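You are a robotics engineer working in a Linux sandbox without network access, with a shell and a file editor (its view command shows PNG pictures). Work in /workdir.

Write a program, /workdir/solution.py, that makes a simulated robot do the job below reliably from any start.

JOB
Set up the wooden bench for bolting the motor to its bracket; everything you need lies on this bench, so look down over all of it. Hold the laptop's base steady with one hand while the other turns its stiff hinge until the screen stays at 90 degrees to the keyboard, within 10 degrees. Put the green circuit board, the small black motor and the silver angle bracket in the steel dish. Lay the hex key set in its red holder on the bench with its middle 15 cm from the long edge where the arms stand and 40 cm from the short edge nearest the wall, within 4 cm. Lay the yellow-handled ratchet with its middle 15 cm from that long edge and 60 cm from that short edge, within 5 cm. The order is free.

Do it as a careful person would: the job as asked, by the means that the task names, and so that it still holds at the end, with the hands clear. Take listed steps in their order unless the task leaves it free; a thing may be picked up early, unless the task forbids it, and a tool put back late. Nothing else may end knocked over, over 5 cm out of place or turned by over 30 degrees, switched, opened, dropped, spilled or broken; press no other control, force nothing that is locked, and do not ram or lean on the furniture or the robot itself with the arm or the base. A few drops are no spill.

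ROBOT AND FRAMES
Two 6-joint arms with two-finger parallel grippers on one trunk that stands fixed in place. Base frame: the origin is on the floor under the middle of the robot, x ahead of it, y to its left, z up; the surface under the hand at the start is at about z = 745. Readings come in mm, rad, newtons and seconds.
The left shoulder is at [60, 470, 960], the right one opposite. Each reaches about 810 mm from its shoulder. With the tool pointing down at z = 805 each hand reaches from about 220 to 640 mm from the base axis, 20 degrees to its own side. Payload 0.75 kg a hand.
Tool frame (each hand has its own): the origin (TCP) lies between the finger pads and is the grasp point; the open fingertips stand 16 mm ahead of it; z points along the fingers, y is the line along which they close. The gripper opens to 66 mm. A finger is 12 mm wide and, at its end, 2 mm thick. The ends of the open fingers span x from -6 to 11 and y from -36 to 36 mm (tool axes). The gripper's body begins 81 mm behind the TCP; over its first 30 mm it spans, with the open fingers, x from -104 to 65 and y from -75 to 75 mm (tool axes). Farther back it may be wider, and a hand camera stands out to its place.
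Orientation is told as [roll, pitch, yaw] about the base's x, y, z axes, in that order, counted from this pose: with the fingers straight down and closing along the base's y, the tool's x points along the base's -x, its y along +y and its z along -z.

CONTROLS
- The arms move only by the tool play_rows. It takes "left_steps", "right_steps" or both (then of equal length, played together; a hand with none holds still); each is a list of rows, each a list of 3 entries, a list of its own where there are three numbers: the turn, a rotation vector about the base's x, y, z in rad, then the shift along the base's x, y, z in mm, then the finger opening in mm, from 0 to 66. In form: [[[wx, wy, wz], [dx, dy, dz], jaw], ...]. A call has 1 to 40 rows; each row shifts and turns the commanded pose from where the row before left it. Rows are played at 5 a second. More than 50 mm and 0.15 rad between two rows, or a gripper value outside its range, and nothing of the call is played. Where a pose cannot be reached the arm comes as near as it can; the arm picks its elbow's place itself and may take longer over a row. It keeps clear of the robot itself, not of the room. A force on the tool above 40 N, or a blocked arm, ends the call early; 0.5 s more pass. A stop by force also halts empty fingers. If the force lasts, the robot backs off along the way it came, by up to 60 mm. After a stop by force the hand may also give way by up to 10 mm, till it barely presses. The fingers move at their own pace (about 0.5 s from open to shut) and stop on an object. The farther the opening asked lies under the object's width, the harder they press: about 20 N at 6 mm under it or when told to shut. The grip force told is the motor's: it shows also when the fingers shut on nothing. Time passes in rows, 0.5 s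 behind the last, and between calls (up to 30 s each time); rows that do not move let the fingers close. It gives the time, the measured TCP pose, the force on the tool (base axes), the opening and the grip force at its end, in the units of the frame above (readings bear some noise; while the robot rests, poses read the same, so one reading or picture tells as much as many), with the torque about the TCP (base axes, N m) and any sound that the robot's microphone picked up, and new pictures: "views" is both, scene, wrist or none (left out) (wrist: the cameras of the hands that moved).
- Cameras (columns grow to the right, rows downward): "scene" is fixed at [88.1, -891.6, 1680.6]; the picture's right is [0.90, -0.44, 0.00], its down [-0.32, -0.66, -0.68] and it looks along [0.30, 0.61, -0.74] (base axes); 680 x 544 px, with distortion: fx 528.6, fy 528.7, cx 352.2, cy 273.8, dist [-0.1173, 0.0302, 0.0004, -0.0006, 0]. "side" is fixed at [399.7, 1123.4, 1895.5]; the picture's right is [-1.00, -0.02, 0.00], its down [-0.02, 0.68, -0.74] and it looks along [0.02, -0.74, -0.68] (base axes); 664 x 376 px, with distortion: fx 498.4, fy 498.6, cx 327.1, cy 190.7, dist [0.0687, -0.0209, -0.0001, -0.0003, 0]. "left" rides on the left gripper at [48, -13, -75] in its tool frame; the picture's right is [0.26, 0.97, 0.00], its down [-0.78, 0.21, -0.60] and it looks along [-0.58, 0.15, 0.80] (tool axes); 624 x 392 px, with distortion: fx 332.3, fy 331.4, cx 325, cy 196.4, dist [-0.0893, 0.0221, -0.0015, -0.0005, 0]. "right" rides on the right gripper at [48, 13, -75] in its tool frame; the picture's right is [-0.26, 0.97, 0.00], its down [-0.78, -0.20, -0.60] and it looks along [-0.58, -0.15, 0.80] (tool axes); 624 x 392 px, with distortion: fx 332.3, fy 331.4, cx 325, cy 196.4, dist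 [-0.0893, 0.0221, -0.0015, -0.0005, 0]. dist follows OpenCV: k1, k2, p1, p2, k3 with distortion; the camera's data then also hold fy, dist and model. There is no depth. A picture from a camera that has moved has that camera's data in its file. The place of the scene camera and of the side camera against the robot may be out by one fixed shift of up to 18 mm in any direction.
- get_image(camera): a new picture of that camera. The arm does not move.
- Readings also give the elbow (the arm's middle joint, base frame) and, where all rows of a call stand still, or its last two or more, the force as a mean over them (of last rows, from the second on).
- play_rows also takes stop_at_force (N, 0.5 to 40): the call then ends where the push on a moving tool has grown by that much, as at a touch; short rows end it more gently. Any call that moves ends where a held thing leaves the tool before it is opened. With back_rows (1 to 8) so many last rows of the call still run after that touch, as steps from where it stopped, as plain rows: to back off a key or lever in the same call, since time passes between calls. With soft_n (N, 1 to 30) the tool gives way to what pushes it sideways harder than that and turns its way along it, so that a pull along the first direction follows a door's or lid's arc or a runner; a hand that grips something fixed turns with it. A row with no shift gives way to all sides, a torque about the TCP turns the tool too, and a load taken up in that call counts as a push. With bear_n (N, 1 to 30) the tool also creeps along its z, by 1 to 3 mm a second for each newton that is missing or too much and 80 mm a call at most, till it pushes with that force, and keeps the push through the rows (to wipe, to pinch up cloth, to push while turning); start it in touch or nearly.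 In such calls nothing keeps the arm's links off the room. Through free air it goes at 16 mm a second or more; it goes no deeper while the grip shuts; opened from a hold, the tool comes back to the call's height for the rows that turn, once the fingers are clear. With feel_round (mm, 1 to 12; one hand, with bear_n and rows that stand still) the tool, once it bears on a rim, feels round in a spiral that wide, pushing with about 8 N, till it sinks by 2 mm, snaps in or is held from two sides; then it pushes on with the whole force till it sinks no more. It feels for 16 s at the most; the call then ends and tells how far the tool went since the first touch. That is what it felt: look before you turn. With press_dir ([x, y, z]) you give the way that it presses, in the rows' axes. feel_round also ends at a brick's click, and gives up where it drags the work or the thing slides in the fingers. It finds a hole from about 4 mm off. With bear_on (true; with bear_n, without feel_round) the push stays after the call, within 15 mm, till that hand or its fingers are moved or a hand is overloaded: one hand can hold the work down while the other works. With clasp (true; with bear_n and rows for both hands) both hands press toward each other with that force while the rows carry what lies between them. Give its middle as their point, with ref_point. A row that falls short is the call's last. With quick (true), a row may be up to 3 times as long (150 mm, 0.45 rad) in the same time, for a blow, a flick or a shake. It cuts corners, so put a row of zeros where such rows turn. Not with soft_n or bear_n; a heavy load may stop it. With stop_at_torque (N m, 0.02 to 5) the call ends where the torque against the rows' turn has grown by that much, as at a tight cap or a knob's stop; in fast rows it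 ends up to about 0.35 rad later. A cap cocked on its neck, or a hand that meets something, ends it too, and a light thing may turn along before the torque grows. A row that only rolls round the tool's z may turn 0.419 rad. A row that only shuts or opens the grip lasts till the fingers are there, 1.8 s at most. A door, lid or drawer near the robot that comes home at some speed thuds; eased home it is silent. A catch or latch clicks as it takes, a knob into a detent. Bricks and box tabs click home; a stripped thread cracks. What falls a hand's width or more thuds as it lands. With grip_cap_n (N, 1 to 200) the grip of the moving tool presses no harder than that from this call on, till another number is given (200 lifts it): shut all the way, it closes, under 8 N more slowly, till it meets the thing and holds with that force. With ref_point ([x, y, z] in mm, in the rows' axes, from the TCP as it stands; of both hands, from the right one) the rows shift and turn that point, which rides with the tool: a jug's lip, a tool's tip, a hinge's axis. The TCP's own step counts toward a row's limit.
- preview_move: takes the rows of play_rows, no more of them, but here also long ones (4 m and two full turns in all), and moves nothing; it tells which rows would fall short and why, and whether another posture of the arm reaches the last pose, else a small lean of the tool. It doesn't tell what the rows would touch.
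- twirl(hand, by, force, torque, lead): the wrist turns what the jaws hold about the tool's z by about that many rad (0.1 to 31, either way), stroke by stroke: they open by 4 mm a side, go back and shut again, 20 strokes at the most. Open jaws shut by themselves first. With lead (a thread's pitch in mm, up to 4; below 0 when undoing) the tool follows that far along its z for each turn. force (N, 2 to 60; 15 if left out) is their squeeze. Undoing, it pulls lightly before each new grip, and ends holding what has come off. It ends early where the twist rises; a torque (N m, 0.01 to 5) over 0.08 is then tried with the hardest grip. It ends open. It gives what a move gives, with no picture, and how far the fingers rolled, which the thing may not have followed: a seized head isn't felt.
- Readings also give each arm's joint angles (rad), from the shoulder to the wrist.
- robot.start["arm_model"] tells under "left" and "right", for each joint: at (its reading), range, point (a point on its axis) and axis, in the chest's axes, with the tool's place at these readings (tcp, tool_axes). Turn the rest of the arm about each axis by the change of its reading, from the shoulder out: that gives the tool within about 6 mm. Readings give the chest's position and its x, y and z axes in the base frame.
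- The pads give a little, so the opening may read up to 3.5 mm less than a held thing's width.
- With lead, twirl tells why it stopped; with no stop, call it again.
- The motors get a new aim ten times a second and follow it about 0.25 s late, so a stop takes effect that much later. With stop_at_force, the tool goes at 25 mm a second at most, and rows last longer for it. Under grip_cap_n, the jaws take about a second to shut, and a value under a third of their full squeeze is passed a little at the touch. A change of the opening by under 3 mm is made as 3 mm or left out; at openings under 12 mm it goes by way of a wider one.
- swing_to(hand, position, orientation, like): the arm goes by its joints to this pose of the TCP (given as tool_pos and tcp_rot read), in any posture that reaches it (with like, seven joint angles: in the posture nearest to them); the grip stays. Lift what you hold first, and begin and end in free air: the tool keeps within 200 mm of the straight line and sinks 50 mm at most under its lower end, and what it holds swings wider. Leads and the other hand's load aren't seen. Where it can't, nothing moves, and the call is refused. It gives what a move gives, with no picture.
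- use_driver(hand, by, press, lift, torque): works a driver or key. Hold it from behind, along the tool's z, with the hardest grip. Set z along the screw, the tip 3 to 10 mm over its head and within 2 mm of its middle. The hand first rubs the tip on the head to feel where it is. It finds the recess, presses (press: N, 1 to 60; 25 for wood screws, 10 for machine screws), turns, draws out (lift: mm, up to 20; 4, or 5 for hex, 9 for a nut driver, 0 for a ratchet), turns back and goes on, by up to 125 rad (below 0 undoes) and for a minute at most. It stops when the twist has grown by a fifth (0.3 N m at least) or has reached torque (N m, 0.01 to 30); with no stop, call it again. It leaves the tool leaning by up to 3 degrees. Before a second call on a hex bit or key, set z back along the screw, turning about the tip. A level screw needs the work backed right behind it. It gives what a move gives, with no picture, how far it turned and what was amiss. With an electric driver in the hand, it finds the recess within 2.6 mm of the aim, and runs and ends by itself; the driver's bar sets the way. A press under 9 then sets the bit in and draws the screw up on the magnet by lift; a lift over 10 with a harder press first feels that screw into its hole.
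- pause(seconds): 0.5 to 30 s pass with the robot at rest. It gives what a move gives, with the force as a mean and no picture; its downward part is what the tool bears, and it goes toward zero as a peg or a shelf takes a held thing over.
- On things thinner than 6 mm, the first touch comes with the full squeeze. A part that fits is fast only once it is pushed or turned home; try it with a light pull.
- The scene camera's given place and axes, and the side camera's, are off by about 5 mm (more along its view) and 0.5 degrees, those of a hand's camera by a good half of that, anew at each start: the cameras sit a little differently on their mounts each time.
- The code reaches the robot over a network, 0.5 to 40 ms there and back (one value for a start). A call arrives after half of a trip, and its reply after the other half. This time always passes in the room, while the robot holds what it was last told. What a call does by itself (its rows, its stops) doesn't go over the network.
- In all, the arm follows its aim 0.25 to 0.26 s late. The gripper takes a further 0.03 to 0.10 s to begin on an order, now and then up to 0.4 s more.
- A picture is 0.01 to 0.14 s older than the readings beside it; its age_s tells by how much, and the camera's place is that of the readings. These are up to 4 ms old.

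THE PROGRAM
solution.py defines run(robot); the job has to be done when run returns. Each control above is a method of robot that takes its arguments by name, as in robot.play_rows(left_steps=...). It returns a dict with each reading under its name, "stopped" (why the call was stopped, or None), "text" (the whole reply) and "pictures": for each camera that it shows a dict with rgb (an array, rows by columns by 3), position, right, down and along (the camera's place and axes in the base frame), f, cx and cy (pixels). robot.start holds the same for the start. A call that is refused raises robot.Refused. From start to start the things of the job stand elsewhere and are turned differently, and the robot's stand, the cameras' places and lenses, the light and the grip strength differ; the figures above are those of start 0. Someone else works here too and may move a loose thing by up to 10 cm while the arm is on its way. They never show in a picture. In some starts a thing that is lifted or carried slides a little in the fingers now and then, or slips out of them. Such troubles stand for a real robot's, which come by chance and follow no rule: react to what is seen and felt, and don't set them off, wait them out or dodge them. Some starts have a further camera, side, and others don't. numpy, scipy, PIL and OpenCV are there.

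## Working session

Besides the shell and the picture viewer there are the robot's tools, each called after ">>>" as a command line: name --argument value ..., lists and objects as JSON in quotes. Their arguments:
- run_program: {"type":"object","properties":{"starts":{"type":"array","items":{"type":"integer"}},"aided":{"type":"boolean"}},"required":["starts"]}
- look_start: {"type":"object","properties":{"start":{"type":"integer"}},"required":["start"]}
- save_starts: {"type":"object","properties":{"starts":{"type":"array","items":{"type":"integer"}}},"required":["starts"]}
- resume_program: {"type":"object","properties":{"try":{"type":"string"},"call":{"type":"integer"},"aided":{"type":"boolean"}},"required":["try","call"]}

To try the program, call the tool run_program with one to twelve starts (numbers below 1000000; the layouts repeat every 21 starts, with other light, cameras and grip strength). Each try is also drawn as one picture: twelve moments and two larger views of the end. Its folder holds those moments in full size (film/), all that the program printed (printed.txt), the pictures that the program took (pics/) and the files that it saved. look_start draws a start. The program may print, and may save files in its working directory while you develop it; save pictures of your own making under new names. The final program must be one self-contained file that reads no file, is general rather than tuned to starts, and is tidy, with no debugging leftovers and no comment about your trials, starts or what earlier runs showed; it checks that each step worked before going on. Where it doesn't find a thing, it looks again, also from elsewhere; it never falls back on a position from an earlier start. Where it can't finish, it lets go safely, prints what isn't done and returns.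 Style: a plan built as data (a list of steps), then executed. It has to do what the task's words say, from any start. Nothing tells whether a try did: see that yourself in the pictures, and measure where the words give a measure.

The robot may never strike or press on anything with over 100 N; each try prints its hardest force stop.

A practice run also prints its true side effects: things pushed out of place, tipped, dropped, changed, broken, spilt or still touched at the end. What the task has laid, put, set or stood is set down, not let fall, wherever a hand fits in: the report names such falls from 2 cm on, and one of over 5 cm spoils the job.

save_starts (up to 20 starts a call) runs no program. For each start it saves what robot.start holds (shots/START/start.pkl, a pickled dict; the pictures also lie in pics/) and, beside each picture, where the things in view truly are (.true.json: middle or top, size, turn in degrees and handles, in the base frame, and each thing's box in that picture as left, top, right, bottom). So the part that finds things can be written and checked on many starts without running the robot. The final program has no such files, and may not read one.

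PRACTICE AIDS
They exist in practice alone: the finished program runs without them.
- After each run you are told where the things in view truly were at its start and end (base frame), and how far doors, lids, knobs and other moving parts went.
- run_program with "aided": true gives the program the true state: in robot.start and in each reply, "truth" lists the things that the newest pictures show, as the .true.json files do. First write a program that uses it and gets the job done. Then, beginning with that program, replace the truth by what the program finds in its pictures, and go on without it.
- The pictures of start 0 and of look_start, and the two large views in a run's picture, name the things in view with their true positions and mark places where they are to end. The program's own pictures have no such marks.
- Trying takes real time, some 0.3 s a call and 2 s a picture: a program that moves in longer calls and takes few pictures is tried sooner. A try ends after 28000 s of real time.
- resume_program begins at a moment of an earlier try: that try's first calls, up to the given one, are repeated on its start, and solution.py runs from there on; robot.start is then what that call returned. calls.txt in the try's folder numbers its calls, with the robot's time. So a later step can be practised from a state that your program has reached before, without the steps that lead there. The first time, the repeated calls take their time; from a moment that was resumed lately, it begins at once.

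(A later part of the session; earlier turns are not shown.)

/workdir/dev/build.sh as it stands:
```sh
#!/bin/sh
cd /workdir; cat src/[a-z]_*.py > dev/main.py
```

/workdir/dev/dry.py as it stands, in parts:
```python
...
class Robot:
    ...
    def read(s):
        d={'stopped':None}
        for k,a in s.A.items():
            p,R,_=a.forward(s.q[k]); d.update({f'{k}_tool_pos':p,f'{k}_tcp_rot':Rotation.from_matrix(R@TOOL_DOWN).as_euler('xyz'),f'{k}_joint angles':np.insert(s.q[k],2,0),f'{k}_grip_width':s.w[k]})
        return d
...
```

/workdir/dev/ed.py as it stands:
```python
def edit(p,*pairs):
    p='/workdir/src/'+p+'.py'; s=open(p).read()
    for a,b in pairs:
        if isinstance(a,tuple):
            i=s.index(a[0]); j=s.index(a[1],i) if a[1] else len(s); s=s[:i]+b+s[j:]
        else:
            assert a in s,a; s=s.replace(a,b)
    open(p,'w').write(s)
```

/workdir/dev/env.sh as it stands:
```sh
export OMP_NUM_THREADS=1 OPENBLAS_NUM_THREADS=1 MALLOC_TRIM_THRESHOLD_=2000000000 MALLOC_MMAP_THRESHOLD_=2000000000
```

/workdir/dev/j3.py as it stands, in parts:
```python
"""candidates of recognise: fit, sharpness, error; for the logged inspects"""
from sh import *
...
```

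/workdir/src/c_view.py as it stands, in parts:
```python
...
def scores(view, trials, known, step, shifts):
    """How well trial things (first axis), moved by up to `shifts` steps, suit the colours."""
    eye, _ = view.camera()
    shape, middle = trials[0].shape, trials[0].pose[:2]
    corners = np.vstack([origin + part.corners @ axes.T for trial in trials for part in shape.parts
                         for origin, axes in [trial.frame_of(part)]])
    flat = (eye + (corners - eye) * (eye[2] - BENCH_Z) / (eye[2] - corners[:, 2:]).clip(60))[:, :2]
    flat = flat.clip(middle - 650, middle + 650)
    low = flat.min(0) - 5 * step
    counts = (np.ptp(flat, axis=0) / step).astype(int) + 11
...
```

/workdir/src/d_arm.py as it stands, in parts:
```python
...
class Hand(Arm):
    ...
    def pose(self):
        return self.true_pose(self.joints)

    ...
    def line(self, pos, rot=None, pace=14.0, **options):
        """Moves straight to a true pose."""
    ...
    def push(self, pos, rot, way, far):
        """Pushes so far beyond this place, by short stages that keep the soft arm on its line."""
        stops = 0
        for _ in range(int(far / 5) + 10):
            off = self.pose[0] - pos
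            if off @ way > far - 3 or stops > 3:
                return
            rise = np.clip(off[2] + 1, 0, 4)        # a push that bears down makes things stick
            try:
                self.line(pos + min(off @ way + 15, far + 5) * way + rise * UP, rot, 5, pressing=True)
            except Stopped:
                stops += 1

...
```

```bash
cd /workdir && cat src/f_moves.py src/g_world.py
```

```text
# ------------------------------------------------------------------ planning to move a thing

LOOK = np.array([28.0, 0.0, -85.0])     # tool axes: from here the hand's camera sees the grasp point
HOVER = np.array([0.0, 0.0, -38.0])

Grasp = namedtuple("Grasp", "pos rot width merit")


def grasps(shape):
    """All ways to take a thing, as arrays in its own axes."""
    which, flip, lean, roll = grid(range(len(shape.grips)), (0, np.pi),
                                   rad([0, 14, -14, 27, -27, 40, -40]), rad([0, 12, -12, 24, -24])).T
    point, closing, width, tips = (np.array(entry)[which.astype(int)] for entry in zip(*shape.grips))
    rot = about(2, rad(closing - 90) + flip) @ about(1, lean) @ about(0, roll) @ TOOL_DOWN
    lowest = (rot[:, 2, ::2] @ FINGER[:, :3:2].T - FINGER[:, 3]).min(1) - np.abs(roll) * width / 2
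    slide = (tips - lowest - point[:, 2]) / rot[:, 2, 2]
    merit = -14 * lean ** 2 - np.interp(np.abs(roll), rad([0, 12, 24]), [0, 25, 140])
    return Grasp(point + slide[:, None] * rot[..., 2], rot, width, merit)


def tool_at(pose, grasp):
    origin, axes = frame(pose)
    return origin + rotate(axes, grasp.pos), axes @ grasp.rot


def raised(pose):
    """How far a thing is lifted from this pose; over the dish it is more."""
    return np.where(on_dish(pose), 86.0 - pose[..., LIFT], 42.0)


def opening(width, taking):
    return min(OPEN, width + (26 if taking else 9))


def comfort(gap):
    """Merit of a clearance: it rises fast at first, and a touch rules a choice out."""
    return np.where(gap > 0, -45 * np.exp(-gap.clip(0) / 9), -np.inf)


def rate(arm, shape, poses, solids, taking, wanted=0.0):
    """Merit of each grasp (columns) for taking a thing at, or putting it to, each pose (rows)."""
    ways = grasps(shape)
    merit = wanted + ways.merit / 2 + np.zeros((len(poses), 1))
    rows, columns = np.nonzero(np.isfinite(merit))
    pos, rot = tool_at(poses[rows], Grasp(*(entry[columns] for entry in ways)))
    stations = [pos + UP * raised(poses[rows, None]), pos]
    stations += [pos + rot @ way for way in (HOVER / 2, HOVER, LOOK)]
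    joints, slack = arm.solve(np.stack(stations, 1), rot[:, None])
    slack = slack.min(1)
    ok = slack > 0
    merit[rows, columns] += np.where(ok, -14 * np.exp(-slack.clip(0) / 12), -np.inf)
    if solids and ok.any():
        middles, radii = arm.balls(joints[ok], opening(ways.width.max(), taking))
        above = (middles[..., 2] - radii)[..., FINGER_BALLS:].min((1, 2)) - BENCH_Z
        gap = (distance(middles, solids, 90) - radii).min((1, 2))
        merit[rows[ok], columns[ok]] += comfort(np.minimum(gap, above))
    return merit


def room_for(shape, poses, bench, solids, wanted):
    """Merit of bench poses by their distance from other things and from the bench's edges."""
    origin, axes = frame(poses)
    points = origin[:, None] + Thing(shape).points(25) @ inverse(axes)
    middle, edges = frame(bench.pose)
    inside = (BENCH_HALF - np.abs((points - middle) @ edges)[..., :2]).min(2)
    return comfort((np.minimum(distance(points, solids), 3 * inside).min(1) - 6) * 20 / wanted)


def bench_poses(spots, turns):
    spot, yaw = grid(range(len(spots)), np.arange(turns) * 2 * np.pi / turns).T
    return np.c_[spots[spot.astype(int)], 0 * yaw, yaw, 0 * yaw]


def packed(shape, middle, board):
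    """Poses in the dish: the motor beside the board, the bracket on the board's heat sink."""
    origin, axes = frame(board)
    aside = (np.r_[middle, 0] - origin) @ axes[:, 1]
    side, yaws = np.copysign(1, aside), np.arange(4) * np.pi / 2
    if shape is MOTOR:
        spots = np.tile([-1.5, side * np.clip(abs(aside) + 28, 35, 44), 0], (4, 1))
    else:
        spots = [-3, -6 * side, HEAT_SINK_TOP] - about(2, yaws) @ BRACKET_BALANCE
    return np.c_[board[:3] + spots @ axes.T, board[YAW] + yaws, 0 * yaws]


def mistrust(arm, thing):
    """For each grasp of the thing, how much it is like those that have failed this arm."""
    pos, rot = tool_at(thing.pose, grasps(thing.shape))
    return sum(15 * np.exp(-(length(pos - where) / 40) ** 2 - (length(turn_between(rot, how)) / 0.3) ** 2)
               for where, how in arm.failures)


def plan_move(arms, thing, places, place_merit, bench, solids):
    """Hand, grasp and place for taking a thing to one of the places, or else to where a hand can."""
    def best(merits, poses):
        side, row, column = np.unravel_index(np.argmax(merits), merits.shape)
        return arms[side], Grasp(*(entry[column] for entry in grasps(shape))), poses[row]

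    def rates(poses, taking, wanted, solids=solids):
        return np.array([rate(arm, shape, poses, solids, taking, one) for arm, one in zip(arms, wanted)])

    def relays(spots, solids):
        first, second = (rates(spots, taking, np.where(far_end > far_end.max() - 14, far_end, -np.inf), solids)
                         for taking, far_end in ((False, take), (True, put.max(1))))
        return first + second.max((0, 2))[:, None]

    shape = thing.shape
    take = rates(thing.pose[None], True, [-mistrust(arm, thing) for arm in arms])
    put = rates(places, False, [place_merit[:, None]] * 2)
    direct = take + put
    if direct.max() < take.max() + put.max() - 22:
        spots = bench_poses(grid(np.arange(240, 441, 25), np.arange(-125, 126, 25)), 12)
        room = room_for(shape, spots, bench, solids, 60)
        chosen = best_first(room + relays(spots, []).max((0, 2)), 24)
        relay = relays(spots[chosen], solids) + room[chosen, None]
        if relay.max(initial=-np.inf) - 20 > direct.max():
            return best(relay, spots[chosen])
    if not np.isfinite(direct.max()):
        raise Stuck(f"no way to reach the {shape.name} and its place")
    return best(direct, places)


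# ------------------------------------------------------------------ what the robot knows of the bench

LOOSE = (DISH, HEX_KEYS, BOARD, RATCHET, MOTOR, BRACKET)
CONVINCING = (0.42, 0.32, 0.2)      # the merit a picture must give a find, in each round of looking
UNEXPLORED = solid((180, -1500, 0), (1500, 1500, 1015))


def spread(radians, mm):
    """Spreads for the pose of a camera."""
    return np.repeat([radians, mm], 3)


class Workplace:
    """The two hands, and the things as the pictures have last shown them."""

    def __init__(self, robot):
        self.robot = robot
        readings = dict(robot.start)
        self.hands = [Hand(robot, side, readings) for side in ("left", "right")]
        self.things = {PLATFORM.name: Thing(PLATFORM)}
        self.contents = {}      # what lies in the dish, with poses counted from its middle
        self.mounts = {}        # of the fixed cameras
        self.lost = {}          # where things were that have to be looked for again
        self.blanks = []        # close pictures that did not show what they should have
        self.home = None        # where the laptop stood, if it has had to be slid
        self.belief = Belief({})
        for hand in self.hands:
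            self.belief.admit(hand.fault, hand.fault_covariance())
        self.sights = {hand: self.hand_view(hand, robot.start) for hand in self.hands}

    def __getitem__(self, shape):
        return self.things[shape.name]

    def __contains__(self, shape):
        return shape.name in self.things or shape.name in self.contents

    def note(self, thing, mm=5.0):
        self.forget(thing.shape)
        self.lost.pop(thing.shape.name, None)
        if on_dish(thing.pose):
            self.contents[thing.shape.name] = Thing(thing.shape, thing.pose - self.dish_place)
        else:
            self.things[thing.shape.name] = thing
            self.belief.admit(thing, np.diag(leeway(thing.shape, mm) ** 2))

    def forget(self, shape):
        self.contents.pop(shape.name, None)
        self.belief.drop(self.things.pop(shape.name, None))

    def lose(self, shape, place):
        self.forget(shape)
        self.lost[shape.name] = place[:2]

    @property
    def dish_place(self):
        return self[DISH].pose * [1, 1, 0, 0, 0]

    def in_dish(self, name):
        return Thing(self.contents[name].shape, self.contents[name].pose + self.dish_place)

    def known(self, *without):
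        names = [shape.name for shape in without]
        return [thing for name, thing in self.things.items() if name not in names]

    def solids(self, *without):
        things = self.known(*without) + [self.in_dish(name) for name in self.contents if DISH in self]
        return [one for thing in things for one in thing.solids()] + [UNEXPLORED] * (LAPTOP not in self)

    def other(self, hand):
        return self.hands[hand is self.hands[0]]

    def obstacles(self, hand):
        """What a hand must keep clear of; a load may tip and hang lower than it was taken."""
        other, loose = self.other(hand), self.solids(PLATFORM, BENCH, LAPTOP) if len(hand.load) else []
        taller = [one._replace(middle=one.middle + 22 * UP) for one in loose]
        return self.solids() + taller + other.as_solids(other.joints, other.width)

    def park(self, *hands):
        for hand in hands or self.hands:
            if np.abs(hand.joints - PARKED).max() > 0.1:
                hand.travel(PARKED, self.obstacles(hand))

    # ---- pictures

    def covered(self, view):
        for hand in self.hands:
            middles, radii = hand.balls(hand.joints, hand.width)
            load = slice(FINGER_BALLS, FINGER_BALLS + len(hand.load))
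            view.cover(middles, radii + 6 * (view.fault is None))
            view.cover(middles[load], radii[load], joined=True)
        return view

    def hand_view(self, hand, reply=None):
        """A picture of the hand's camera, whose place on the hand is set right by the fingers."""
        view = View((reply or self.robot.get_image(camera=hand.side))["pictures"][hand.side], hand.mount, hand)
        if hand.width > OPEN - 1 and hand.mount_merit.max() < 7:
            hand.mount_merit += finger_contrast(view)
            hand.mount.pose[3:] = MOUNT_SHIFTS[hand.mount_merit.argmax()]
        self.belief.loosen(hand.fault, FAULT_DRIFT)
        for thing in self.known(PLATFORM, BENCH, LAPTOP):
            self.belief.loosen(thing, leeway(thing.shape, 0.6))
        return self.covered(view)

    def fixed_view(self, name):
        """A picture of a fixed camera, whose place is set right by the robot's own platform."""
        mount, platform = self.mounts.get(name, Error(6)), [self[PLATFORM]]
        view = self.covered(View(self.robot.get_image(camera=name)["pictures"][name], mount))
        if name not in self.mounts:
            Belief({mount: spread(0.01, 0)}).align([view], platform, platform)
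            Belief({mount: spread(0.008, 10)}).fit([view], platform, platform, (8, 6, 4, 3))
            self.mounts[name] = mount
            self.belief.admit(mount, np.diag(spread(0.004, 4) ** 2))
        self.belief.loosen(mount, spread(0.0005, 0.5))
        return view

    def fixed_views(self):
        return [self.fixed_view(name) for name in ("scene", "side") if name in self.robot.start["pictures"]]

    def calibrate(self, hand):
        """Learns from the hand's picture of known things how its readings are out; None if not."""
        view, known = self.hand_view(hand), self.known()
        self.belief.align([view], known, known)
        return view if self.belief.fit([view], known, known, (12, 9, 7, 5, 4, 3), 0.3) else None

    def overview(self, hand, spots, wanted):
        """Takes the hand to where its camera sees most of the wanted spots."""
        self.park(self.other(hand))
        out, toward, high, spin = grid((200, 280, 360, 440), hand.sign * rad(range(-15, 91, 15)),
                                       (1010, 1090), rad(range(-160, 161, 20))).T
        pos = hand.shoulder * [1, 1, 0] + np.c_[out * np.cos(toward), out * np.sin(toward), high]
        rot = leaning(0 * out, toward, spin)
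        joints, slack = hand.solve(pos, rot)
        free = np.flatnonzero((slack > 5) & (hand.clearance(joints, OPEN, self.obstacles(hand)) > 45))
        if not len(free):
            raise Trouble(f"no place for the {hand.side} hand to look from")
        sight, tall = self.sights[hand], self.known(BENCH, *LOOSE)
        origin, axes = sight.carrier()
        eyes = pos + rot @ sight.eye
        worth = np.array([sight.shows(sight.project(origin + (spots - pos[i]) @ rot[i] @ axes.T))
                          * np.all([thing.met(spots, eyes[i]).min(0) > 1 for thing in tall], 0)
                          * ((eyes[i, 2] - BENCH_Z) / length(spots - eyes[i])).clip(max=0.8) ** 2
                          for i in free])
        best = (worth @ wanted).argmax()
        wanted *= 1 - 1.2 * worth[best]
        hand.jaw = OPEN
        hand.travel(joints[free[best]], self.obstacles(hand))

    # ---- finding things

    def find_furniture(self, views):
        """Finds the bench and the laptop; what the fixed cameras do not show, the hands look for."""
        rim = self[PLATFORM].points(6) + BENCH_Z * UP
        for view in views:
            view.cover(rim, np.full(len(rim), 8))
        ahead = grid(range(200, 900, 30), range(-600, 601, 30), [BENCH_Z])
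        wanted = np.ones(len(ahead))
        for shape, reach in ((BENCH, (200, 350)), (LAPTOP, (350, 520))):
            middle = self[BENCH].pose[:3] if shape is LAPTOP else (540, 0, 0)
            for hand in self.hands * 2:
                fit, thing = locate(views, shape, middle, reach, self.known(shape))[0]
                if fit > 0.1:
                    break
                self.overview(hand, ahead, wanted)
                views.append(self.hand_view(hand))
            else:
                raise Stuck(f"the {shape.name} is not to be seen")
            self.note(thing, 10)
            self.belief.fit(views, [thing], self.known(), (6, 5, 4, 3))
            self.belief.loosen(thing, leeway(shape, 3) * [1, 1, 0, 0.2, 0.3])
        self.measure(LAPTOP)

    def find_loose(self, views, shapes, least):
        """Finds these things on the bench; the motor and the bracket can pass for each other."""
        def rated(fit, thing, known):
            Belief({thing: leeway(thing.shape, 6)}).fit(views, [thing], known + [thing], (4, 3))
            return credit(views, fit, thing, known), thing

        def find(order, known):
            finds = []
            for shape in order:
                matches = locate(views, shape, self[BENCH].pose[:3] - [50, 0, 0], (330, 560), known)
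                merit, thing = max((rated(*match, known) for match in matches), key=itemgetter(0))
                if merit > least * max(2, len(outlines(views, [thing], known + [thing]))):
                    finds.append((merit, thing))
                    known = known + [thing]
            return finds

        alike = [shape for shape in shapes if shape is MOTOR or shape is BRACKET]
        for _, thing in find(shapes[:len(shapes) - len(alike)], self.known()):
            self.note(thing)
        orders = [find(order, self.known()) for order in permutations(alike)]
        for _, thing in max(orders, key=lambda finds: sum(merit for merit, _ in finds)):
            self.note(thing)

    def doubt(self, views):
        """Gives up the places of things that these pictures do not bear out."""
        for thing in self.known(PLATFORM, BENCH, LAPTOP):
            known = self.known(thing.shape)
            fit, match = search(views, thing.shape, [thing.pose], known, 3, 6)[0]
            if credit(views, fit, match, known) < 0.3 * len(outlines(views, [thing], self.known())):
                self.lose(thing.shape, thing.pose)

    def missing(self, shapes):
        return [shape for shape in shapes if shape not in self]

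    def survey(self, rounds=3):
        """Looks over the bench from more and more places till everything is found."""
        self.park()
        views = self.fixed_views() + self.blanks
        if LAPTOP not in self:
            self.find_furniture(views)
        middle, axes = frame(self[BENCH].pose)
        spots = middle + grid(range(-305, 306, 30), range(-505, 506, 30), [10]) @ axes.T
        wanted = 1.0 * (np.min([length(spots - hand.shoulder) for hand in self.hands], 0) < 780)
        for place in self.lost.values():
            wanted[length(spots[:, :2] - place) < 110] *= 12
        for least in CONVINCING[:rounds]:
            for hand in self.hands:
                for _ in range(3):
                    self.overview(hand, spots, wanted)
                    if view := self.calibrate(hand):
                        views.append(view)
                        break
            self.doubt(views)
            self.find_loose(views, self.missing(LOOSE), least)
            if not self.missing(LOOSE):
                return

    def need(self, *shapes):
        """Makes sure that the places of these things are known."""
        if self.missing(shapes + LOOSE):
            self.survey()
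        for shape in self.missing(shapes):
            raise Stuck(f"the {shape.name} is not to be seen")

    def correct(self, views, found, others):
        """Settles a thing where it has been found again, and with it the cameras and the others."""
        thing = self[found.shape]
        off = found.pose - thing.pose
        off[YAW] = wrap(off[YAW], rad(thing.shape.period))
        self.belief.loosen(thing, 0.7 * np.abs(off))
        thing.pose = thing.pose + off
        self.belief.fit(views, others + [thing], self.known(), (9, 7, 5, 4, 3))

    def inspect(self, hand, shape):
        """Finds a thing afresh in the hand's own picture, and so relative to the fingers."""
        view = self.hand_view(hand)
        self.belief.align([view], self.known(), self.known())
        merit, found = recognise(view, self[shape], 115, self.known(shape))
        if merit < 0.6:
            self.belief.revert()
            self.lose(shape, self[shape].pose)
            self.blanks.append(view)
            raise Trouble(f"the {shape.name} is not where it was")
        self.correct([view], found, self.known(shape))
        return view

    def measure(self, shape):
        """Finds a thing afresh near its last place with the fixed cameras; returns its pose."""
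        views, known, poses = self.fixed_views(), self.known(shape), self[shape].pose[None]
        fit, found = locate(views, shape, poses[0, :3], 120, known)[0]
        if shape is LAPTOP:
            poses = np.vstack([poses, varied(poses[0] * [1, 1, 1, 1, 0], [0], np.arange(45, 136, 3))])
        if fit > 0.25:
            Belief({found: leeway(shape, 6)}).fit(views, [found], known + [found], (6, 4, 3))
            poses = np.vstack([poses, found.pose])
        self.correct(views, likeliest(views, shape, poses, known), [])
        return self[shape].pose
```

```bash
cd /workdir/dev && . ./env.sh && python - <<'EOF'
from ed import edit
edit('d_arm',
 ('''        """Pushes so far beyond this place, by short stages that keep the soft arm on its line."""
        stops = 0
        for _ in range(int(far / 5) + 10):
            off = self.pose[0] - pos
            if off @ way > far - 3 or stops > 3:
                return
''','''        """Pushes so far beyond this place, by short stages that keep the soft arm on its line."""
        stops = 0
        for _ in range(int(far / 5) + 10):
            off = self.pose[0] - pos
            rides_up = off[2] > 13
            if off @ way > far - 3 or rides_up or stops > 3:
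                return
'''))
s=open('/workdir/src/c_view.py').read()
import re
s=s.replace('"""How well trial things (first axis)','"""How well candidates (first axis)')
s=s.replace('trials','candidates')
s=re.sub(r'\btrial\b','one',s)
open('/workdir/src/c_view.py','w').write(s)
EOF
cd /workdir && grep -n "candidates\|\bone\b" src/c_view.py; awk 'length>112{print FILENAME": "FNR": "length}' src/*.py; grep -n -i "trial\|start \|layout\|debug\|truth\|aided" src/*.py
```

```text
23:    sums, total = (cv2.blur(cv2.blur(np.float32(one), (5 * sigma // 2,) * 2), (5 * sigma // 2,) * 2)
24:                   for one in (image * weights, weights))
126:    """The edges of one thing that one view should show, and where the picture has them."""
206:        return np.array([one is item for one in self.means for _ in one.pose], bool)
252:            one, other = (pixels + np.float32(side * outline.across) for side in (2.5, -2.5))
253:            rise = length(view.sample(soft, one) - view.sample(soft, other))
254:            strength += (rise.clip(max=4) * (view.shows(one) & view.shows(other))).sum(1)
301:def scores(view, candidates, known, step, shifts):
302:    """How well candidates (first axis), moved by up to `shifts` steps, suit the colours."""
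304:    shape, middle = candidates[0].shape, candidates[0].pose[:2]
305:    corners = np.vstack([origin + part.corners @ axes.T for one in candidates for part in shape.parts
306:                         for origin, axes in [one.frame_of(part)]])
322:    for one in candidates:
323:        met = one.met(points, eye)
335:    candidates = [Thing(shape, pose) for pose in poses]
337:    fits, found = sum(scores(view, candidates, known, step, shifts) for view in views), []
374:    """The thing at the pose that suits colours and edges best; in doubt, one near the first."""
375:    candidates, step = [Thing(shape, pose) for pose in poses], 6 if shape is LAPTOP else 3
376:    merit = sum(scores(view, candidates, known, step, np.zeros(2, int))[:, 0, 0] for view in views)
377:    merit += [0.003 * (edge_hits(views, [one], known + [one]) - 0.4).sum() for one in candidates]
378:    return candidates[(merit + 0.03 * (np.abs(poses - poses[0]) < leeway(shape, 5) + 1e-6).sum(1)).argmax()]
383:    clash = thing.gap_to([one for other in known if other.shape is not BENCH for one in other.solids()]) < 1
388:    """The best match (merit, thing) in a close picture; in doubt, one where the thing was expected."""
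src/d_arm.py:150:            pos, rot = self.true_pose(start + (goal - start) * rng.uniform(-0.2, 1.2, (count, 1)).clip(0, 1))
```

```bash
cd /workdir && . dev/env.sh && sh dev/build.sh && cp dev/main.py solution.py && cp dev/main.py dev/solution_030.py && python -m pyflakes solution.py 2>&1 | head; python -c "import solution; print('ok')"; diff dev/solution_027.py solution.py
```

```text
python3.13: No module named pyflakes
ok
580,581c580,581
< def scores(view, trials, known, step, shifts):
<     """How well trial things (first axis), moved by up to `shifts` steps, suit the colours."""
---
> def scores(view, candidates, known, step, shifts):
>     """How well candidates (first axis), moved by up to `shifts` steps, suit the colours."""
583,585c583,585
<     shape, middle = trials[0].shape, trials[0].pose[:2]
<     corners = np.vstack([origin + part.corners @ axes.T for trial in trials for part in shape.parts
<                          for origin, axes in [trial.frame_of(part)]])
---
>     shape, middle = candidates[0].shape, candidates[0].pose[:2]
>     corners = np.vstack([origin + part.corners @ axes.T for one in candidates for part in shape.parts
>                          for origin, axes in [one.frame_of(part)]])
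601,602c601,602
<     for trial in trials:
<         met = trial.met(points, eye)
---
>     for one in candidates:
>         met = one.met(points, eye)
614c614
<     trials = [Thing(shape, pose) for pose in poses]
---
>     candidates = [Thing(shape, pose) for pose in poses]
616c616
<     fits, found = sum(scores(view, trials, known, step, shifts) for view in views), []
---
>     fits, found = sum(scores(view, candidates, known, step, shifts) for view in views), []
654,657c654,657
<     trials, step = [Thing(shape, pose) for pose in poses], 6 if shape is LAPTOP else 3
<     merit = sum(scores(view, trials, known, step, np.zeros(2, int))[:, 0, 0] for view in views)
<     merit += [0.003 * (edge_hits(views, [trial], known + [trial]) - 0.4).sum() for trial in trials]
<     return trials[(merit + 0.03 * (np.abs(poses - poses[0]) < leeway(shape, 5) + 1e-6).sum(1)).argmax()]
---
>     candidates, step = [Thing(shape, pose) for pose in poses], 6 if shape is LAPTOP else 3
>     merit = sum(scores(view, candidates, known, step, np.zeros(2, int))[:, 0, 0] for view in views)
>     merit += [0.003 * (edge_hits(views, [one], known + [one]) - 0.4).sum() for one in candidates]
>     return candidates[(merit + 0.03 * (np.abs(poses - poses[0]) < leeway(shape, 5) + 1e-6).sum(1)).argmax()]
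970c970,971
<             if off @ way > far - 3 or stops > 3:
---
>             rides_up = off[2] > 13
>             if off @ way > far - 3 or rides_up or stops > 3:
1548c1549
<     chosen = best_first(merit, 120)
---
>     chosen = np.argsort(-merit)[:120]
1731a1733
>         inside = place - work.dish_place
1734,1736c1736,1738
<         if shape not in work:
<             work.note(Thing(shape, place))
<             pos, rot = tool_at(place, grasp)
---
>         if shape not in work and DISH in work:
>             work.note(Thing(shape, inside + work.dish_place))
>             pos, rot = tool_at(inside + work.dish_place, grasp)
```

>>> run_program --starts '[353,374,291,292,293,294,295,296,297,298,299,300]' --aided false

```text
start 353: the program ran to its end; ended at 855 s after 277 calls; force stops 3, the hardest at 40 N; side effects: none; picture: runs/030_start353/film.png
truly, at the start (base frame, mm): laptop middle [641.0, 296.0, 754.0], turned -130.0 degrees; laptop lid middle [489.0, 421.0, 857.0], turned to 130.3 degrees (shut 0.0, open 135.0); driver board middle [392.0, 201.0, 754.0], turned 29.0 degrees; steel parts dish middle [329.0, 390.0, 767.0], turned -120.0 degrees; stepper motor middle [435.0, -22.0, 774.0], turned -93.0 degrees; angle bracket middle [486.0, 110.0, 760.0], turned -6.0 degrees; hex key set middle [234.0, 104.0, 759.0], turned -174.0 degrees; packing bench top [566.0, 177.0, 745.0], turned -45.0 degrees; ratchet middle [629.0, -133.0, 761.0], turned -45.0 degrees
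truly, at the end (base frame, mm): laptop middle [641.0, 295.0, 754.0], turned -129.0 degrees; laptop lid middle [547.0, 370.0, 887.0], turned to 89.8 degrees (shut 0.0, open 135.0); driver board middle [329.0, 388.0, 758.0], turned 152.0 degrees; steel parts dish middle [330.0, 393.0, 767.0], turned -121.0 degrees; stepper motor middle [349.0, 416.0, 779.0], turned -28.0 degrees; angle bracket middle [319.0, 364.0, 778.0], turned -116.0 degrees; hex key set middle [359.0, 137.0, 759.0], turned 45.0 degrees; packing bench top [566.0, 177.0, 745.0], turned -45.0 degrees; ratchet middle [500.0, 3.0, 761.0], turned 14.0 degrees
truly, parts that move: laptop lid turns from 0 (shut) to 135 (open) degrees: 130.3 at the start, 89.8 to 135 on the way, 89.8 at the end; laptop power button slides from 0 (shut) to 2 (open) mm: -0 at the start, -0 to -0 on the way, -0 at the end
put the motor in the dish: the motor is not to be seen in the dish

start 374: the program ran to its end; ended at 917 s after 283 calls; force stops 4, the hardest at 40 N; side effects: none; picture: runs/030_start374/film.png
truly, at the start (base frame, mm): laptop middle [641.0, 296.0, 754.0], turned -130.0 degrees; laptop lid middle [489.0, 421.0, 857.0], turned to 130.3 degrees (shut 0.0, open 135.0); driver board middle [392.0, 201.0, 754.0], turned 29.0 degrees; steel parts dish middle [329.0, 390.0, 767.0], turned -120.0 degrees; stepper motor middle [435.0, -22.0, 774.0], turned -93.0 degrees; angle bracket middle [486.0, 110.0, 760.0], turned -6.0 degrees; hex key set middle [234.0, 104.0, 759.0], turned -174.0 degrees; packing bench top [566.0, 177.0, 745.0], turned -45.0 degrees; ratchet middle [629.0, -133.0, 761.0], turned -45.0 degrees
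truly, at the end (base frame, mm): laptop middle [638.0, 283.0, 754.0], turned -130.0 degrees; laptop lid middle [548.0, 358.0, 886.0], turned to 88.1 degrees (shut 0.0, open 135.0); driver board middle [321.0, 372.0, 760.0], turned 150.0 degrees; steel parts dish middle [327.0, 383.0, 767.0], turned -120.0 degrees; stepper motor middle [344.0, 407.0, 779.0], turned 59.0 degrees; angle bracket middle [315.0, 367.0, 784.0], turned -120.0 degrees; hex key set middle [358.0, 137.0, 759.0], turned 44.0 degrees; packing bench top [566.0, 177.0, 745.0], turned -45.0 degrees; ratchet middle [497.0, -2.0, 761.0], turned 16.0 degrees
truly, parts that move: laptop lid turns from 0 (shut) to 135 (open) degrees: 130.3 at the start, 88.1 to 135 on the way, 88.1 at the end; laptop power button slides from 0 (shut) to 2 (open) mm: -0 at the start, -0 to -0 on the way, -0 at the end

start 291: the program ran to its end; ended at 453 s after 138 calls; force stops 1, the hardest at 40 N; side effects: none; picture: runs/030_start291/film.png
truly, at the start (base frame, mm): laptop middle [646.0, -160.0, 754.0], turned -82.0 degrees; laptop lid middle [451.0, -187.0, 857.0], turned to 130.3 degrees (shut 0.0, open 135.0); driver board middle [368.0, -15.0, 754.0], turned 27.0 degrees; steel parts dish middle [443.0, 271.0, 767.0], turned -123.0 degrees; stepper motor middle [313.0, -101.0, 774.0], turned 20.0 degrees; angle bracket middle [382.0, -103.0, 760.0], turned -53.0 degrees; hex key set middle [289.0, 177.0, 759.0], turned -91.0 degrees; ratchet middle [320.0, -318.0, 761.0], turned 5.0 degrees
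truly, at the end (base frame, mm): laptop middle [646.0, -160.0, 754.0], turned -82.0 degrees; laptop lid middle [524.0, -177.0, 886.0], turned to 91.1 degrees (shut 0.0, open 135.0); driver board middle [431.0, 266.0, 760.0], turned -76.0 degrees; steel parts dish middle [441.0, 270.0, 767.0], turned -124.0 degrees; stepper motor middle [469.0, 275.0, 779.0], turned 104.0 degrees; angle bracket middle [428.0, 268.0, 784.0], turned 104.0 degrees; hex key set middle [304.0, -6.0, 759.0], turned -89.0 degrees; packing bench top [475.0, -125.0, 745.0], turned -90.0 degrees; ratchet middle [301.0, -204.0, 761.0], turned -59.0 degrees
truly, parts that move: laptop lid turns from 0 (shut) to 135 (open) degrees: 130.3 at the start, 91.1 to 130.5 on the way, 91.1 at the end; laptop power button slides from 0 (shut) to 2 (open) mm: -0 at the start, -0 to -0 on the way, -0 at the end
put the circuit board in the dish: the circuit board lies otherwise than planned

start 292: the program ran to its end; ended at 566 s after 172 calls; force stops 0; side effects: none; picture: runs/030_start292/film.png
truly, at the start (base frame, mm): laptop middle [630.0, -130.0, 754.0], turned -90.0 degrees; laptop lid middle [433.0, -130.0, 857.0], turned to 130.3 degrees (shut 0.0, open 135.0); driver board middle [255.0, -15.0, 754.0], turned -142.0 degrees; steel parts dish middle [436.0, 175.0, 767.0], turned 72.0 degrees; stepper motor middle [288.0, -230.0, 774.0], turned -69.0 degrees; angle bracket middle [455.0, 2.0, 760.0], turned 9.0 degrees; hex key set middle [247.0, 189.0, 759.0], turned 111.0 degrees; packing bench top [525.0, -125.0, 745.0], turned -90.0 degrees; ratchet middle [340.0, -420.0, 761.0], turned -98.0 degrees
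truly, at the end (base frame, mm): laptop middle [630.0, -130.0, 754.0], turned -90.0 degrees; laptop lid middle [513.0, -130.0, 886.0], turned to 88.1 degrees (shut 0.0, open 135.0); driver board middle [452.0, 172.0, 758.0], turned -89.0 degrees; steel parts dish middle [441.0, 171.0, 767.0], turned 72.0 degrees; stepper motor middle [412.0, 173.0, 779.0], turned 1.0 degrees; angle bracket middle [452.0, 170.0, 782.0], turned -89.0 degrees; hex key set middle [335.0, -3.0, 759.0], turned -57.0 degrees; packing bench top [525.0, -125.0, 745.0], turned -90.0 degrees; ratchet middle [332.0, -207.0, 761.0], turned -61.0 degrees
truly, parts that move: laptop lid turns from 0 (shut) to 135 (open) degrees: 130.3 at the start, 88.1 to 130.5 on the way, 88.1 at the end; laptop power button slides from 0 (shut) to 2 (open) mm: -0 at the start, -0 to -0 on the way, -0 at the end
put the angle bracket in the dish: the angle bracket lies otherwise than planned

start 293: the program ran to its end; ended at 516 s after 176 calls; force stops 0; side effects: none; picture: runs/030_start293/film.png
truly, at the start (base frame, mm): laptop middle [668.0, -114.0, 754.0], turned -72.0 degrees; laptop lid middle [481.0, -174.0, 857.0], turned to 130.3 degrees (shut 0.0, open 135.0); driver board middle [345.0, 40.0, 754.0], turned -51.0 degrees; steel parts dish middle [455.0, 218.0, 767.0], turned 115.0 degrees; stepper motor middle [223.0, -161.0, 774.0], turned -87.0 degrees; angle bracket middle [309.0, -174.0, 760.0], turned 141.0 degrees; hex key set middle [294.0, 307.0, 759.0], turned -5.0 degrees; packing bench top [475.0, -125.0, 745.0], turned -90.0 degrees; ratchet middle [390.0, -429.0, 761.0], turned 33.0 degrees
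truly, at the end (base frame, mm): laptop middle [668.0, -114.0, 754.0], turned -72.0 degrees; laptop lid middle [554.0, -150.0, 887.0], turned to 89.3 degrees (shut 0.0, open 135.0); driver board middle [451.0, 205.0, 759.0], turned 0.0 degrees; steel parts dish middle [451.0, 215.0, 767.0], turned 118.0 degrees; stepper motor middle [446.0, 243.0, 779.0], turned -179.0 degrees; angle bracket middle [459.0, 197.0, 784.0], turned 90.0 degrees; hex key set middle [300.0, -10.0, 759.0], turned -90.0 degrees; packing bench top [475.0, -125.0, 745.0], turned -90.0 degrees; ratchet middle [300.0, -202.0, 761.0], turned -61.0 degrees
truly, parts that move: laptop lid turns from 0 (shut) to 135 (open) degrees: 130.3 at the start, 89.3 to 130.5 on the way, 89.3 at the end; laptop power button slides from 0 (shut) to 2 (open) mm: -0 at the start, -0 to -0 on the way, -0 at the end

start 294: the program ran to its end; ended at 566 s after 182 calls; force stops 0; side effects: none; picture: runs/030_start294/film.png
truly, at the start (base frame, mm): laptop middle [671.0, -146.0, 754.0], turned -78.0 degrees; laptop lid middle [479.0, -188.0, 857.0], turned to 130.3 degrees (shut 0.0, open 135.0); driver board middle [365.0, 43.0, 754.0], turned -126.0 degrees; steel parts dish middle [535.0, 221.0, 767.0], turned -14.0 degrees; stepper motor middle [417.0, -145.0, 774.0], turned 14.0 degrees; angle bracket middle [470.0, -75.0, 760.0], turned 93.0 degrees; hex key set middle [251.0, 92.0, 759.0], turned -9.0 degrees; ratchet middle [410.0, -452.0, 761.0], turned 154.0 degrees
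truly, at the end (base frame, mm): laptop middle [671.0, -146.0, 754.0], turned -78.0 degrees; laptop lid middle [553.0, -172.0, 886.0], turned to 90.2 degrees (shut 0.0, open 135.0); driver board middle [525.0, 204.0, 760.0], turned 150.0 degrees; steel parts dish middle [529.0, 214.0, 767.0], turned -8.0 degrees; stepper motor middle [546.0, 234.0, 779.0], turned -119.0 degrees; angle bracket middle [528.0, 198.0, 784.0], turned 150.0 degrees; hex key set middle [354.0, 44.0, 759.0], turned 89.0 degrees; packing bench top [525.0, -75.0, 745.0], turned -90.0 degrees; ratchet middle [358.0, -146.0, 761.0], turned -46.0 degrees
truly, parts that move: laptop lid turns from 0 (shut) to 135 (open) degrees: 130.3 at the start, 90.2 to 130.5 on the way, 90.2 at the end; laptop power button slides from 0 (shut) to 2 (open) mm: -0 at the start, -0 to -0 on the way, -0 at the end
lay the ratchet at its place: the ratchet lies otherwise than planned

start 295: the program ran to its end; ended at 509 s after 175 calls; force stops 0; side effects: none; picture: runs/030_start295/film.png
truly, at the start (base frame, mm): laptop middle [671.0, -120.0, 754.0], turned -124.0 degrees; laptop lid middle [508.0, -10.0, 857.0], turned to 130.3 degrees (shut 0.0, open 135.0); driver board middle [367.0, 38.0, 754.0], turned -120.0 degrees; steel parts dish middle [566.0, 217.0, 767.0], turned -175.0 degrees; stepper motor middle [276.0, -322.0, 774.0], turned -157.0 degrees; angle bracket middle [263.0, -99.0, 760.0], turned -153.0 degrees; hex key set middle [362.0, 302.0, 759.0], turned 55.0 degrees; packing bench top [525.0, -125.0, 745.0], turned -90.0 degrees; ratchet middle [356.0, -417.0, 761.0], turned 74.0 degrees
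truly, at the end (base frame, mm): laptop middle [671.0, -120.0, 754.0], turned -124.0 degrees; laptop lid middle [574.0, -54.0, 886.0], turned to 88.2 degrees (shut 0.0, open 135.0); driver board middle [554.0, 223.0, 760.0], turned 61.0 degrees; steel parts dish middle [566.0, 217.0, 767.0], turned -172.0 degrees; stepper motor middle [590.0, 201.0, 778.0], turned -119.0 degrees; angle bracket middle [553.0, 220.0, 784.0], turned 60.0 degrees; hex key set middle [358.0, 0.0, 759.0], turned 59.0 degrees; packing bench top [525.0, -125.0, 745.0], turned -90.0 degrees; ratchet middle [351.0, -197.0, 761.0], turned 134.0 degrees
truly, parts that move: laptop lid turns from 0 (shut) to 135 (open) degrees: 130.3 at the start, 88.2 to 130.5 on the way, 88.2 at the end; laptop power button slides from 0 (shut) to 2 (open) mm: -0 at the start, -0 to -0 on the way, -0 at the end
put the motor in the dish: the motor lies otherwise than planned

start 296: the program ran to its end; ended at 551 s after 194 calls; force stops 0; side effects: none; picture: runs/030_start296/film.png
truly, at the start (base frame, mm): laptop middle [715.0, -204.0, 754.0], turned -94.0 degrees; laptop lid middle [519.0, -191.0, 857.0], turned to 130.3 degrees (shut 0.0, open 135.0); driver board middle [357.0, -182.0, 754.0], turned 80.0 degrees; steel parts dish middle [553.0, 153.0, 767.0], turned 111.0 degrees; stepper motor middle [450.0, -321.0, 774.0], turned 113.0 degrees; angle bracket middle [505.0, -254.0, 760.0], turned 92.0 degrees; hex key set middle [343.0, 40.0, 759.0], turned -52.0 degrees; packing bench top [575.0, -225.0, 745.0], turned -90.0 degrees; ratchet middle [325.0, -471.0, 761.0], turned 165.0 degrees
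truly, at the end (base frame, mm): laptop middle [715.0, -204.0, 754.0], turned -94.0 degrees; laptop lid middle [592.0, -196.0, 886.0], turned to 91.1 degrees (shut 0.0, open 135.0); driver board middle [546.0, 150.0, 758.0], turned -89.0 degrees; steel parts dish middle [554.0, 151.0, 767.0], turned 112.0 degrees; stepper motor middle [584.0, 150.0, 779.0], turned 90.0 degrees; angle bracket middle [523.0, 141.0, 779.0], turned 9.0 degrees; hex key set middle [403.0, -102.0, 759.0], turned -76.0 degrees; packing bench top [575.0, -225.0, 745.0], turned -90.0 degrees; ratchet middle [398.0, -304.0, 761.0], turned -150.0 degrees
truly, parts that move: laptop lid turns from 0 (shut) to 135 (open) degrees: 130.3 at the start, 91.1 to 130.5 on the way, 91.1 at the end; laptop power button slides from 0 (shut) to 2 (open) mm: -0 at the start, -0 to -0 on the way, -0 at the end

start 297: the program ran to its end; ended at 487 s after 155 calls; force stops 0; side effects: none; picture: runs/030_start297/film.png
truly, at the start (base frame, mm): laptop middle [695.0, -172.0, 754.0], turned -8.0 degrees; laptop lid middle [667.0, -367.0, 857.0], turned to 130.3 degrees (shut 0.0, open 135.0); driver board middle [402.0, 41.0, 754.0], turned -158.0 degrees; steel parts dish middle [391.0, 235.0, 767.0], turned -157.0 degrees; stepper motor middle [459.0, -267.0, 774.0], turned 68.0 degrees; angle bracket middle [450.0, -91.0, 760.0], turned -25.0 degrees; hex key set middle [274.0, 43.0, 759.0], turned -154.0 degrees; packing bench top [525.0, -125.0, 745.0], turned -90.0 degrees; ratchet middle [475.0, -532.0, 761.0], turned -70.0 degrees
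truly, at the end (base frame, mm): laptop middle [695.0, -172.0, 754.0], turned -8.0 degrees; laptop lid middle [678.0, -293.0, 886.0], turned to 90.7 degrees (shut 0.0, open 135.0); driver board middle [377.0, 232.0, 759.0], turned 104.0 degrees; steel parts dish middle [387.0, 235.0, 767.0], turned -156.0 degrees; stepper motor middle [414.0, 240.0, 779.0], turned -76.0 degrees; angle bracket middle [354.0, 226.0, 781.0], turned 106.0 degrees; hex key set middle [357.0, 0.0, 759.0], turned -60.0 degrees; packing bench top [525.0, -125.0, 745.0], turned -90.0 degrees; ratchet middle [352.0, -204.0, 761.0], turned -135.0 degrees
truly, parts that move: laptop lid turns from 0 (shut) to 135 (open) degrees: 130.3 at the start, 90.7 to 130.7 on the way, 90.7 at the end; laptop power button slides from 0 (shut) to 2 (open) mm: -0 at the start, -0 to -0 on the way, -0 at the end

start 298: the program ran to its end; ended at 530 s after 173 calls; force stops 0; side effects: none; picture: runs/030_start298/film.png
truly, at the start (base frame, mm): laptop middle [669.0, -113.0, 754.0], turned -8.0 degrees; laptop lid middle [641.0, -308.0, 857.0], turned to 130.3 degrees (shut 0.0, open 135.0); driver board middle [370.0, 81.0, 754.0], turned -39.0 degrees; steel parts dish middle [548.0, 253.0, 767.0], turned 147.0 degrees; stepper motor middle [375.0, -264.0, 774.0], turned -124.0 degrees; angle bracket middle [390.0, -163.0, 760.0], turned 70.0 degrees; hex key set middle [230.0, 274.0, 759.0], turned -74.0 degrees; packing bench top [525.0, -75.0, 745.0], turned -90.0 degrees; ratchet middle [391.0, -413.0, 761.0], turned 38.0 degrees; laptop power button middle [506.0, -191.0, 764.0], slid to -0.0 (shut 0.0, open 2.0)
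truly, at the end (base frame, mm): laptop middle [669.0, -113.0, 754.0], turned -8.0 degrees; laptop lid middle [652.0, -234.0, 886.0], turned to 90.4 degrees (shut 0.0, open 135.0); driver board middle [544.0, 237.0, 759.0], turned 0.0 degrees; steel parts dish middle [545.0, 249.0, 767.0], turned 149.0 degrees; stepper motor middle [543.0, 277.0, 779.0], turned 2.0 degrees; angle bracket middle [548.0, 226.0, 784.0], turned 90.0 degrees; hex key set middle [351.0, 45.0, 759.0], turned 50.0 degrees; packing bench top [525.0, -75.0, 745.0], turned -90.0 degrees; ratchet middle [351.0, -149.0, 761.0], turned 59.0 degrees
truly, parts that move: laptop lid turns from 0 (shut) to 135 (open) degrees: 130.3 at the start, 90.4 to 130.7 on the way, 90.4 at the end; laptop power button slides from 0 (shut) to 2 (open) mm: -0 at the start, -0 to -0 on the way, -0 at the end

start 299: the program ran to its end; ended at 452 s after 137 calls; force stops 0; side effects: none; picture: runs/030_start299/film.png
truly, at the start (base frame, mm): laptop middle [665.0, 128.0, 754.0], turned -10.0 degrees; laptop lid middle [633.0, -66.0, 857.0], turned to 130.3 degrees (shut 0.0, open 135.0); driver board middle [384.0, 286.0, 754.0], turned -28.0 degrees; steel parts dish middle [513.0, 389.0, 767.0], turned -92.0 degrees; stepper motor middle [422.0, 36.0, 774.0], turned -77.0 degrees; angle bracket middle [381.0, -30.0, 760.0], turned 102.0 degrees; hex key set middle [260.0, 225.0, 759.0], turned 54.0 degrees; packing bench top [525.0, 25.0, 745.0], turned -90.0 degrees; ratchet middle [501.0, -353.0, 761.0], turned 103.0 degrees
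truly, at the end (base frame, mm): laptop middle [665.0, 128.0, 754.0], turned -10.0 degrees; laptop lid middle [646.0, 12.0, 887.0], turned to 88.4 degrees (shut 0.0, open 135.0); driver board middle [513.0, 377.0, 760.0], turned 0.0 degrees; steel parts dish middle [512.0, 388.0, 767.0], turned -92.0 degrees; stepper motor middle [511.0, 418.0, 779.0], turned 1.0 degrees; angle bracket middle [519.0, 371.0, 784.0], turned 91.0 degrees; hex key set middle [352.0, 146.0, 759.0], turned 60.0 degrees; packing bench top [525.0, 25.0, 745.0], turned -90.0 degrees; ratchet middle [354.0, -60.0, 761.0], turned -46.0 degrees
truly, parts that move: laptop lid turns from 0 (shut) to 135 (open) degrees: 130.3 at the start, 88.4 to 130.6 on the way, 88.4 at the end; laptop power button slides from 0 (shut) to 2 (open) mm: -0 at the start, -0 to -0 on the way, -0 at the end

start 300: the program ran to its end; ended at 504 s after 149 calls; force stops 0; side effects: none; picture: runs/030_start300/film.png
truly, at the start (base frame, mm): laptop middle [606.0, -140.0, 754.0], turned -90.0 degrees; laptop lid middle [409.0, -141.0, 857.0], turned to 130.3 degrees (shut 0.0, open 135.0); driver board middle [288.0, 7.0, 754.0], turned 90.0 degrees; steel parts dish middle [481.0, 279.0, 767.0], turned 2.0 degrees; stepper motor middle [331.0, -82.0, 774.0], turned -132.0 degrees; angle bracket middle [358.0, 11.0, 760.0], turned 2.0 degrees; hex key set middle [265.0, 230.0, 759.0], turned 175.0 degrees; packing bench top [525.0, -75.0, 745.0], turned -90.0 degrees; ratchet middle [394.0, -325.0, 761.0], turned 65.0 degrees
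truly, at the end (base frame, mm): laptop middle [606.0, -140.0, 754.0], turned -90.0 degrees; laptop lid middle [484.0, -141.0, 886.0], turned to 90.6 degrees (shut 0.0, open 135.0); driver board middle [471.0, 269.0, 760.0], turned 133.0 degrees; steel parts dish middle [481.0, 278.0, 767.0], turned 2.0 degrees; stepper motor middle [505.0, 293.0, 779.0], turned 44.0 degrees; angle bracket middle [475.0, 257.0, 784.0], turned 44.0 degrees; hex key set middle [344.0, 49.0, 759.0], turned -90.0 degrees; packing bench top [525.0, -75.0, 745.0], turned -90.0 degrees; ratchet middle [347.0, -152.0, 761.0], turned -56.0 degrees
truly, parts that move: laptop lid turns from 0 (shut) to 135 (open) degrees: 130.3 at the start, 90.6 to 130.5 on the way, 90.6 at the end; laptop power button slides from 0 (shut) to 2 (open) mm: -0 at the start, -0 to -0 on the way, -0 at the end
put the circuit board in the dish: the circuit board lies otherwise than planned
put the circuit board in the dish: the circuit board lies otherwise than planned
```

View /workdir/runs/030_start353/film.png

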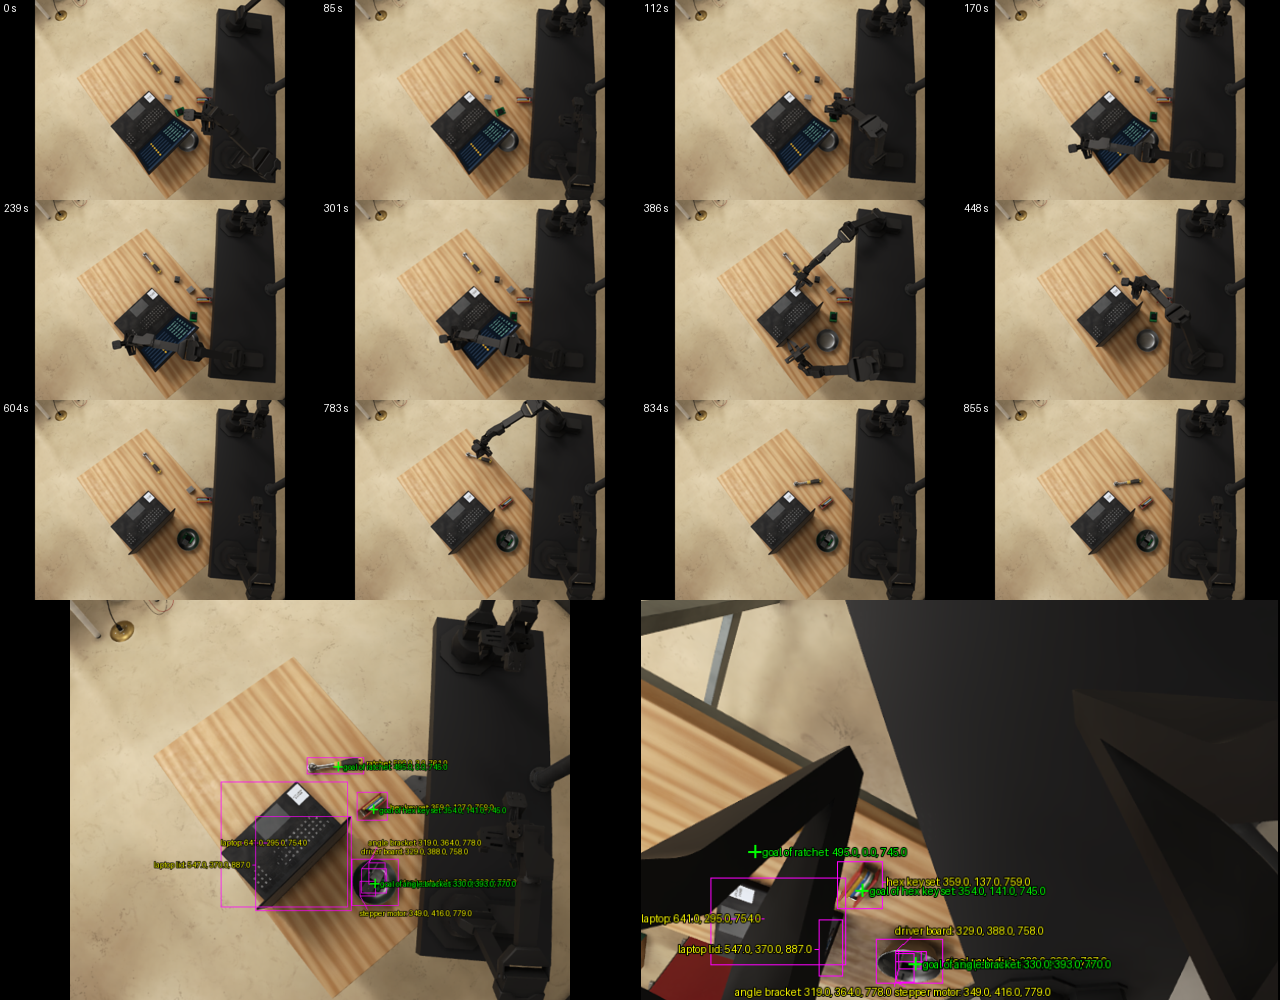

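```bash
cd /workdir && ls runs/030_start353 && grep -n -i "stop" runs/030_start353/calls.txt | cut -c1-260 | head -20; echo; grep -n -i "stop" runs/030_start374/calls.txt | cut -c1-260 | head; echo; grep -n -i "stop" runs/030_start291/calls.txt | cut -c1-260 | head; sed -n 1,12p runs/030_start353/calls.txt | cut -c1-260
```

```text
calls.txt
film
film.png
pics
printed.txt
solution.py


1 5.5 s play_rows
2 9.3 s play_rows
3 9.3 s get_image
4 9.4 s get_image
5 25.9 s get_image
6 25.9 s get_image
7 48.6 s play_rows
8 48.7 s get_image
9 53.0 s play_rows
10 57.3 s play_rows
11 57.3 s get_image
12 85.1 s play_rows
```

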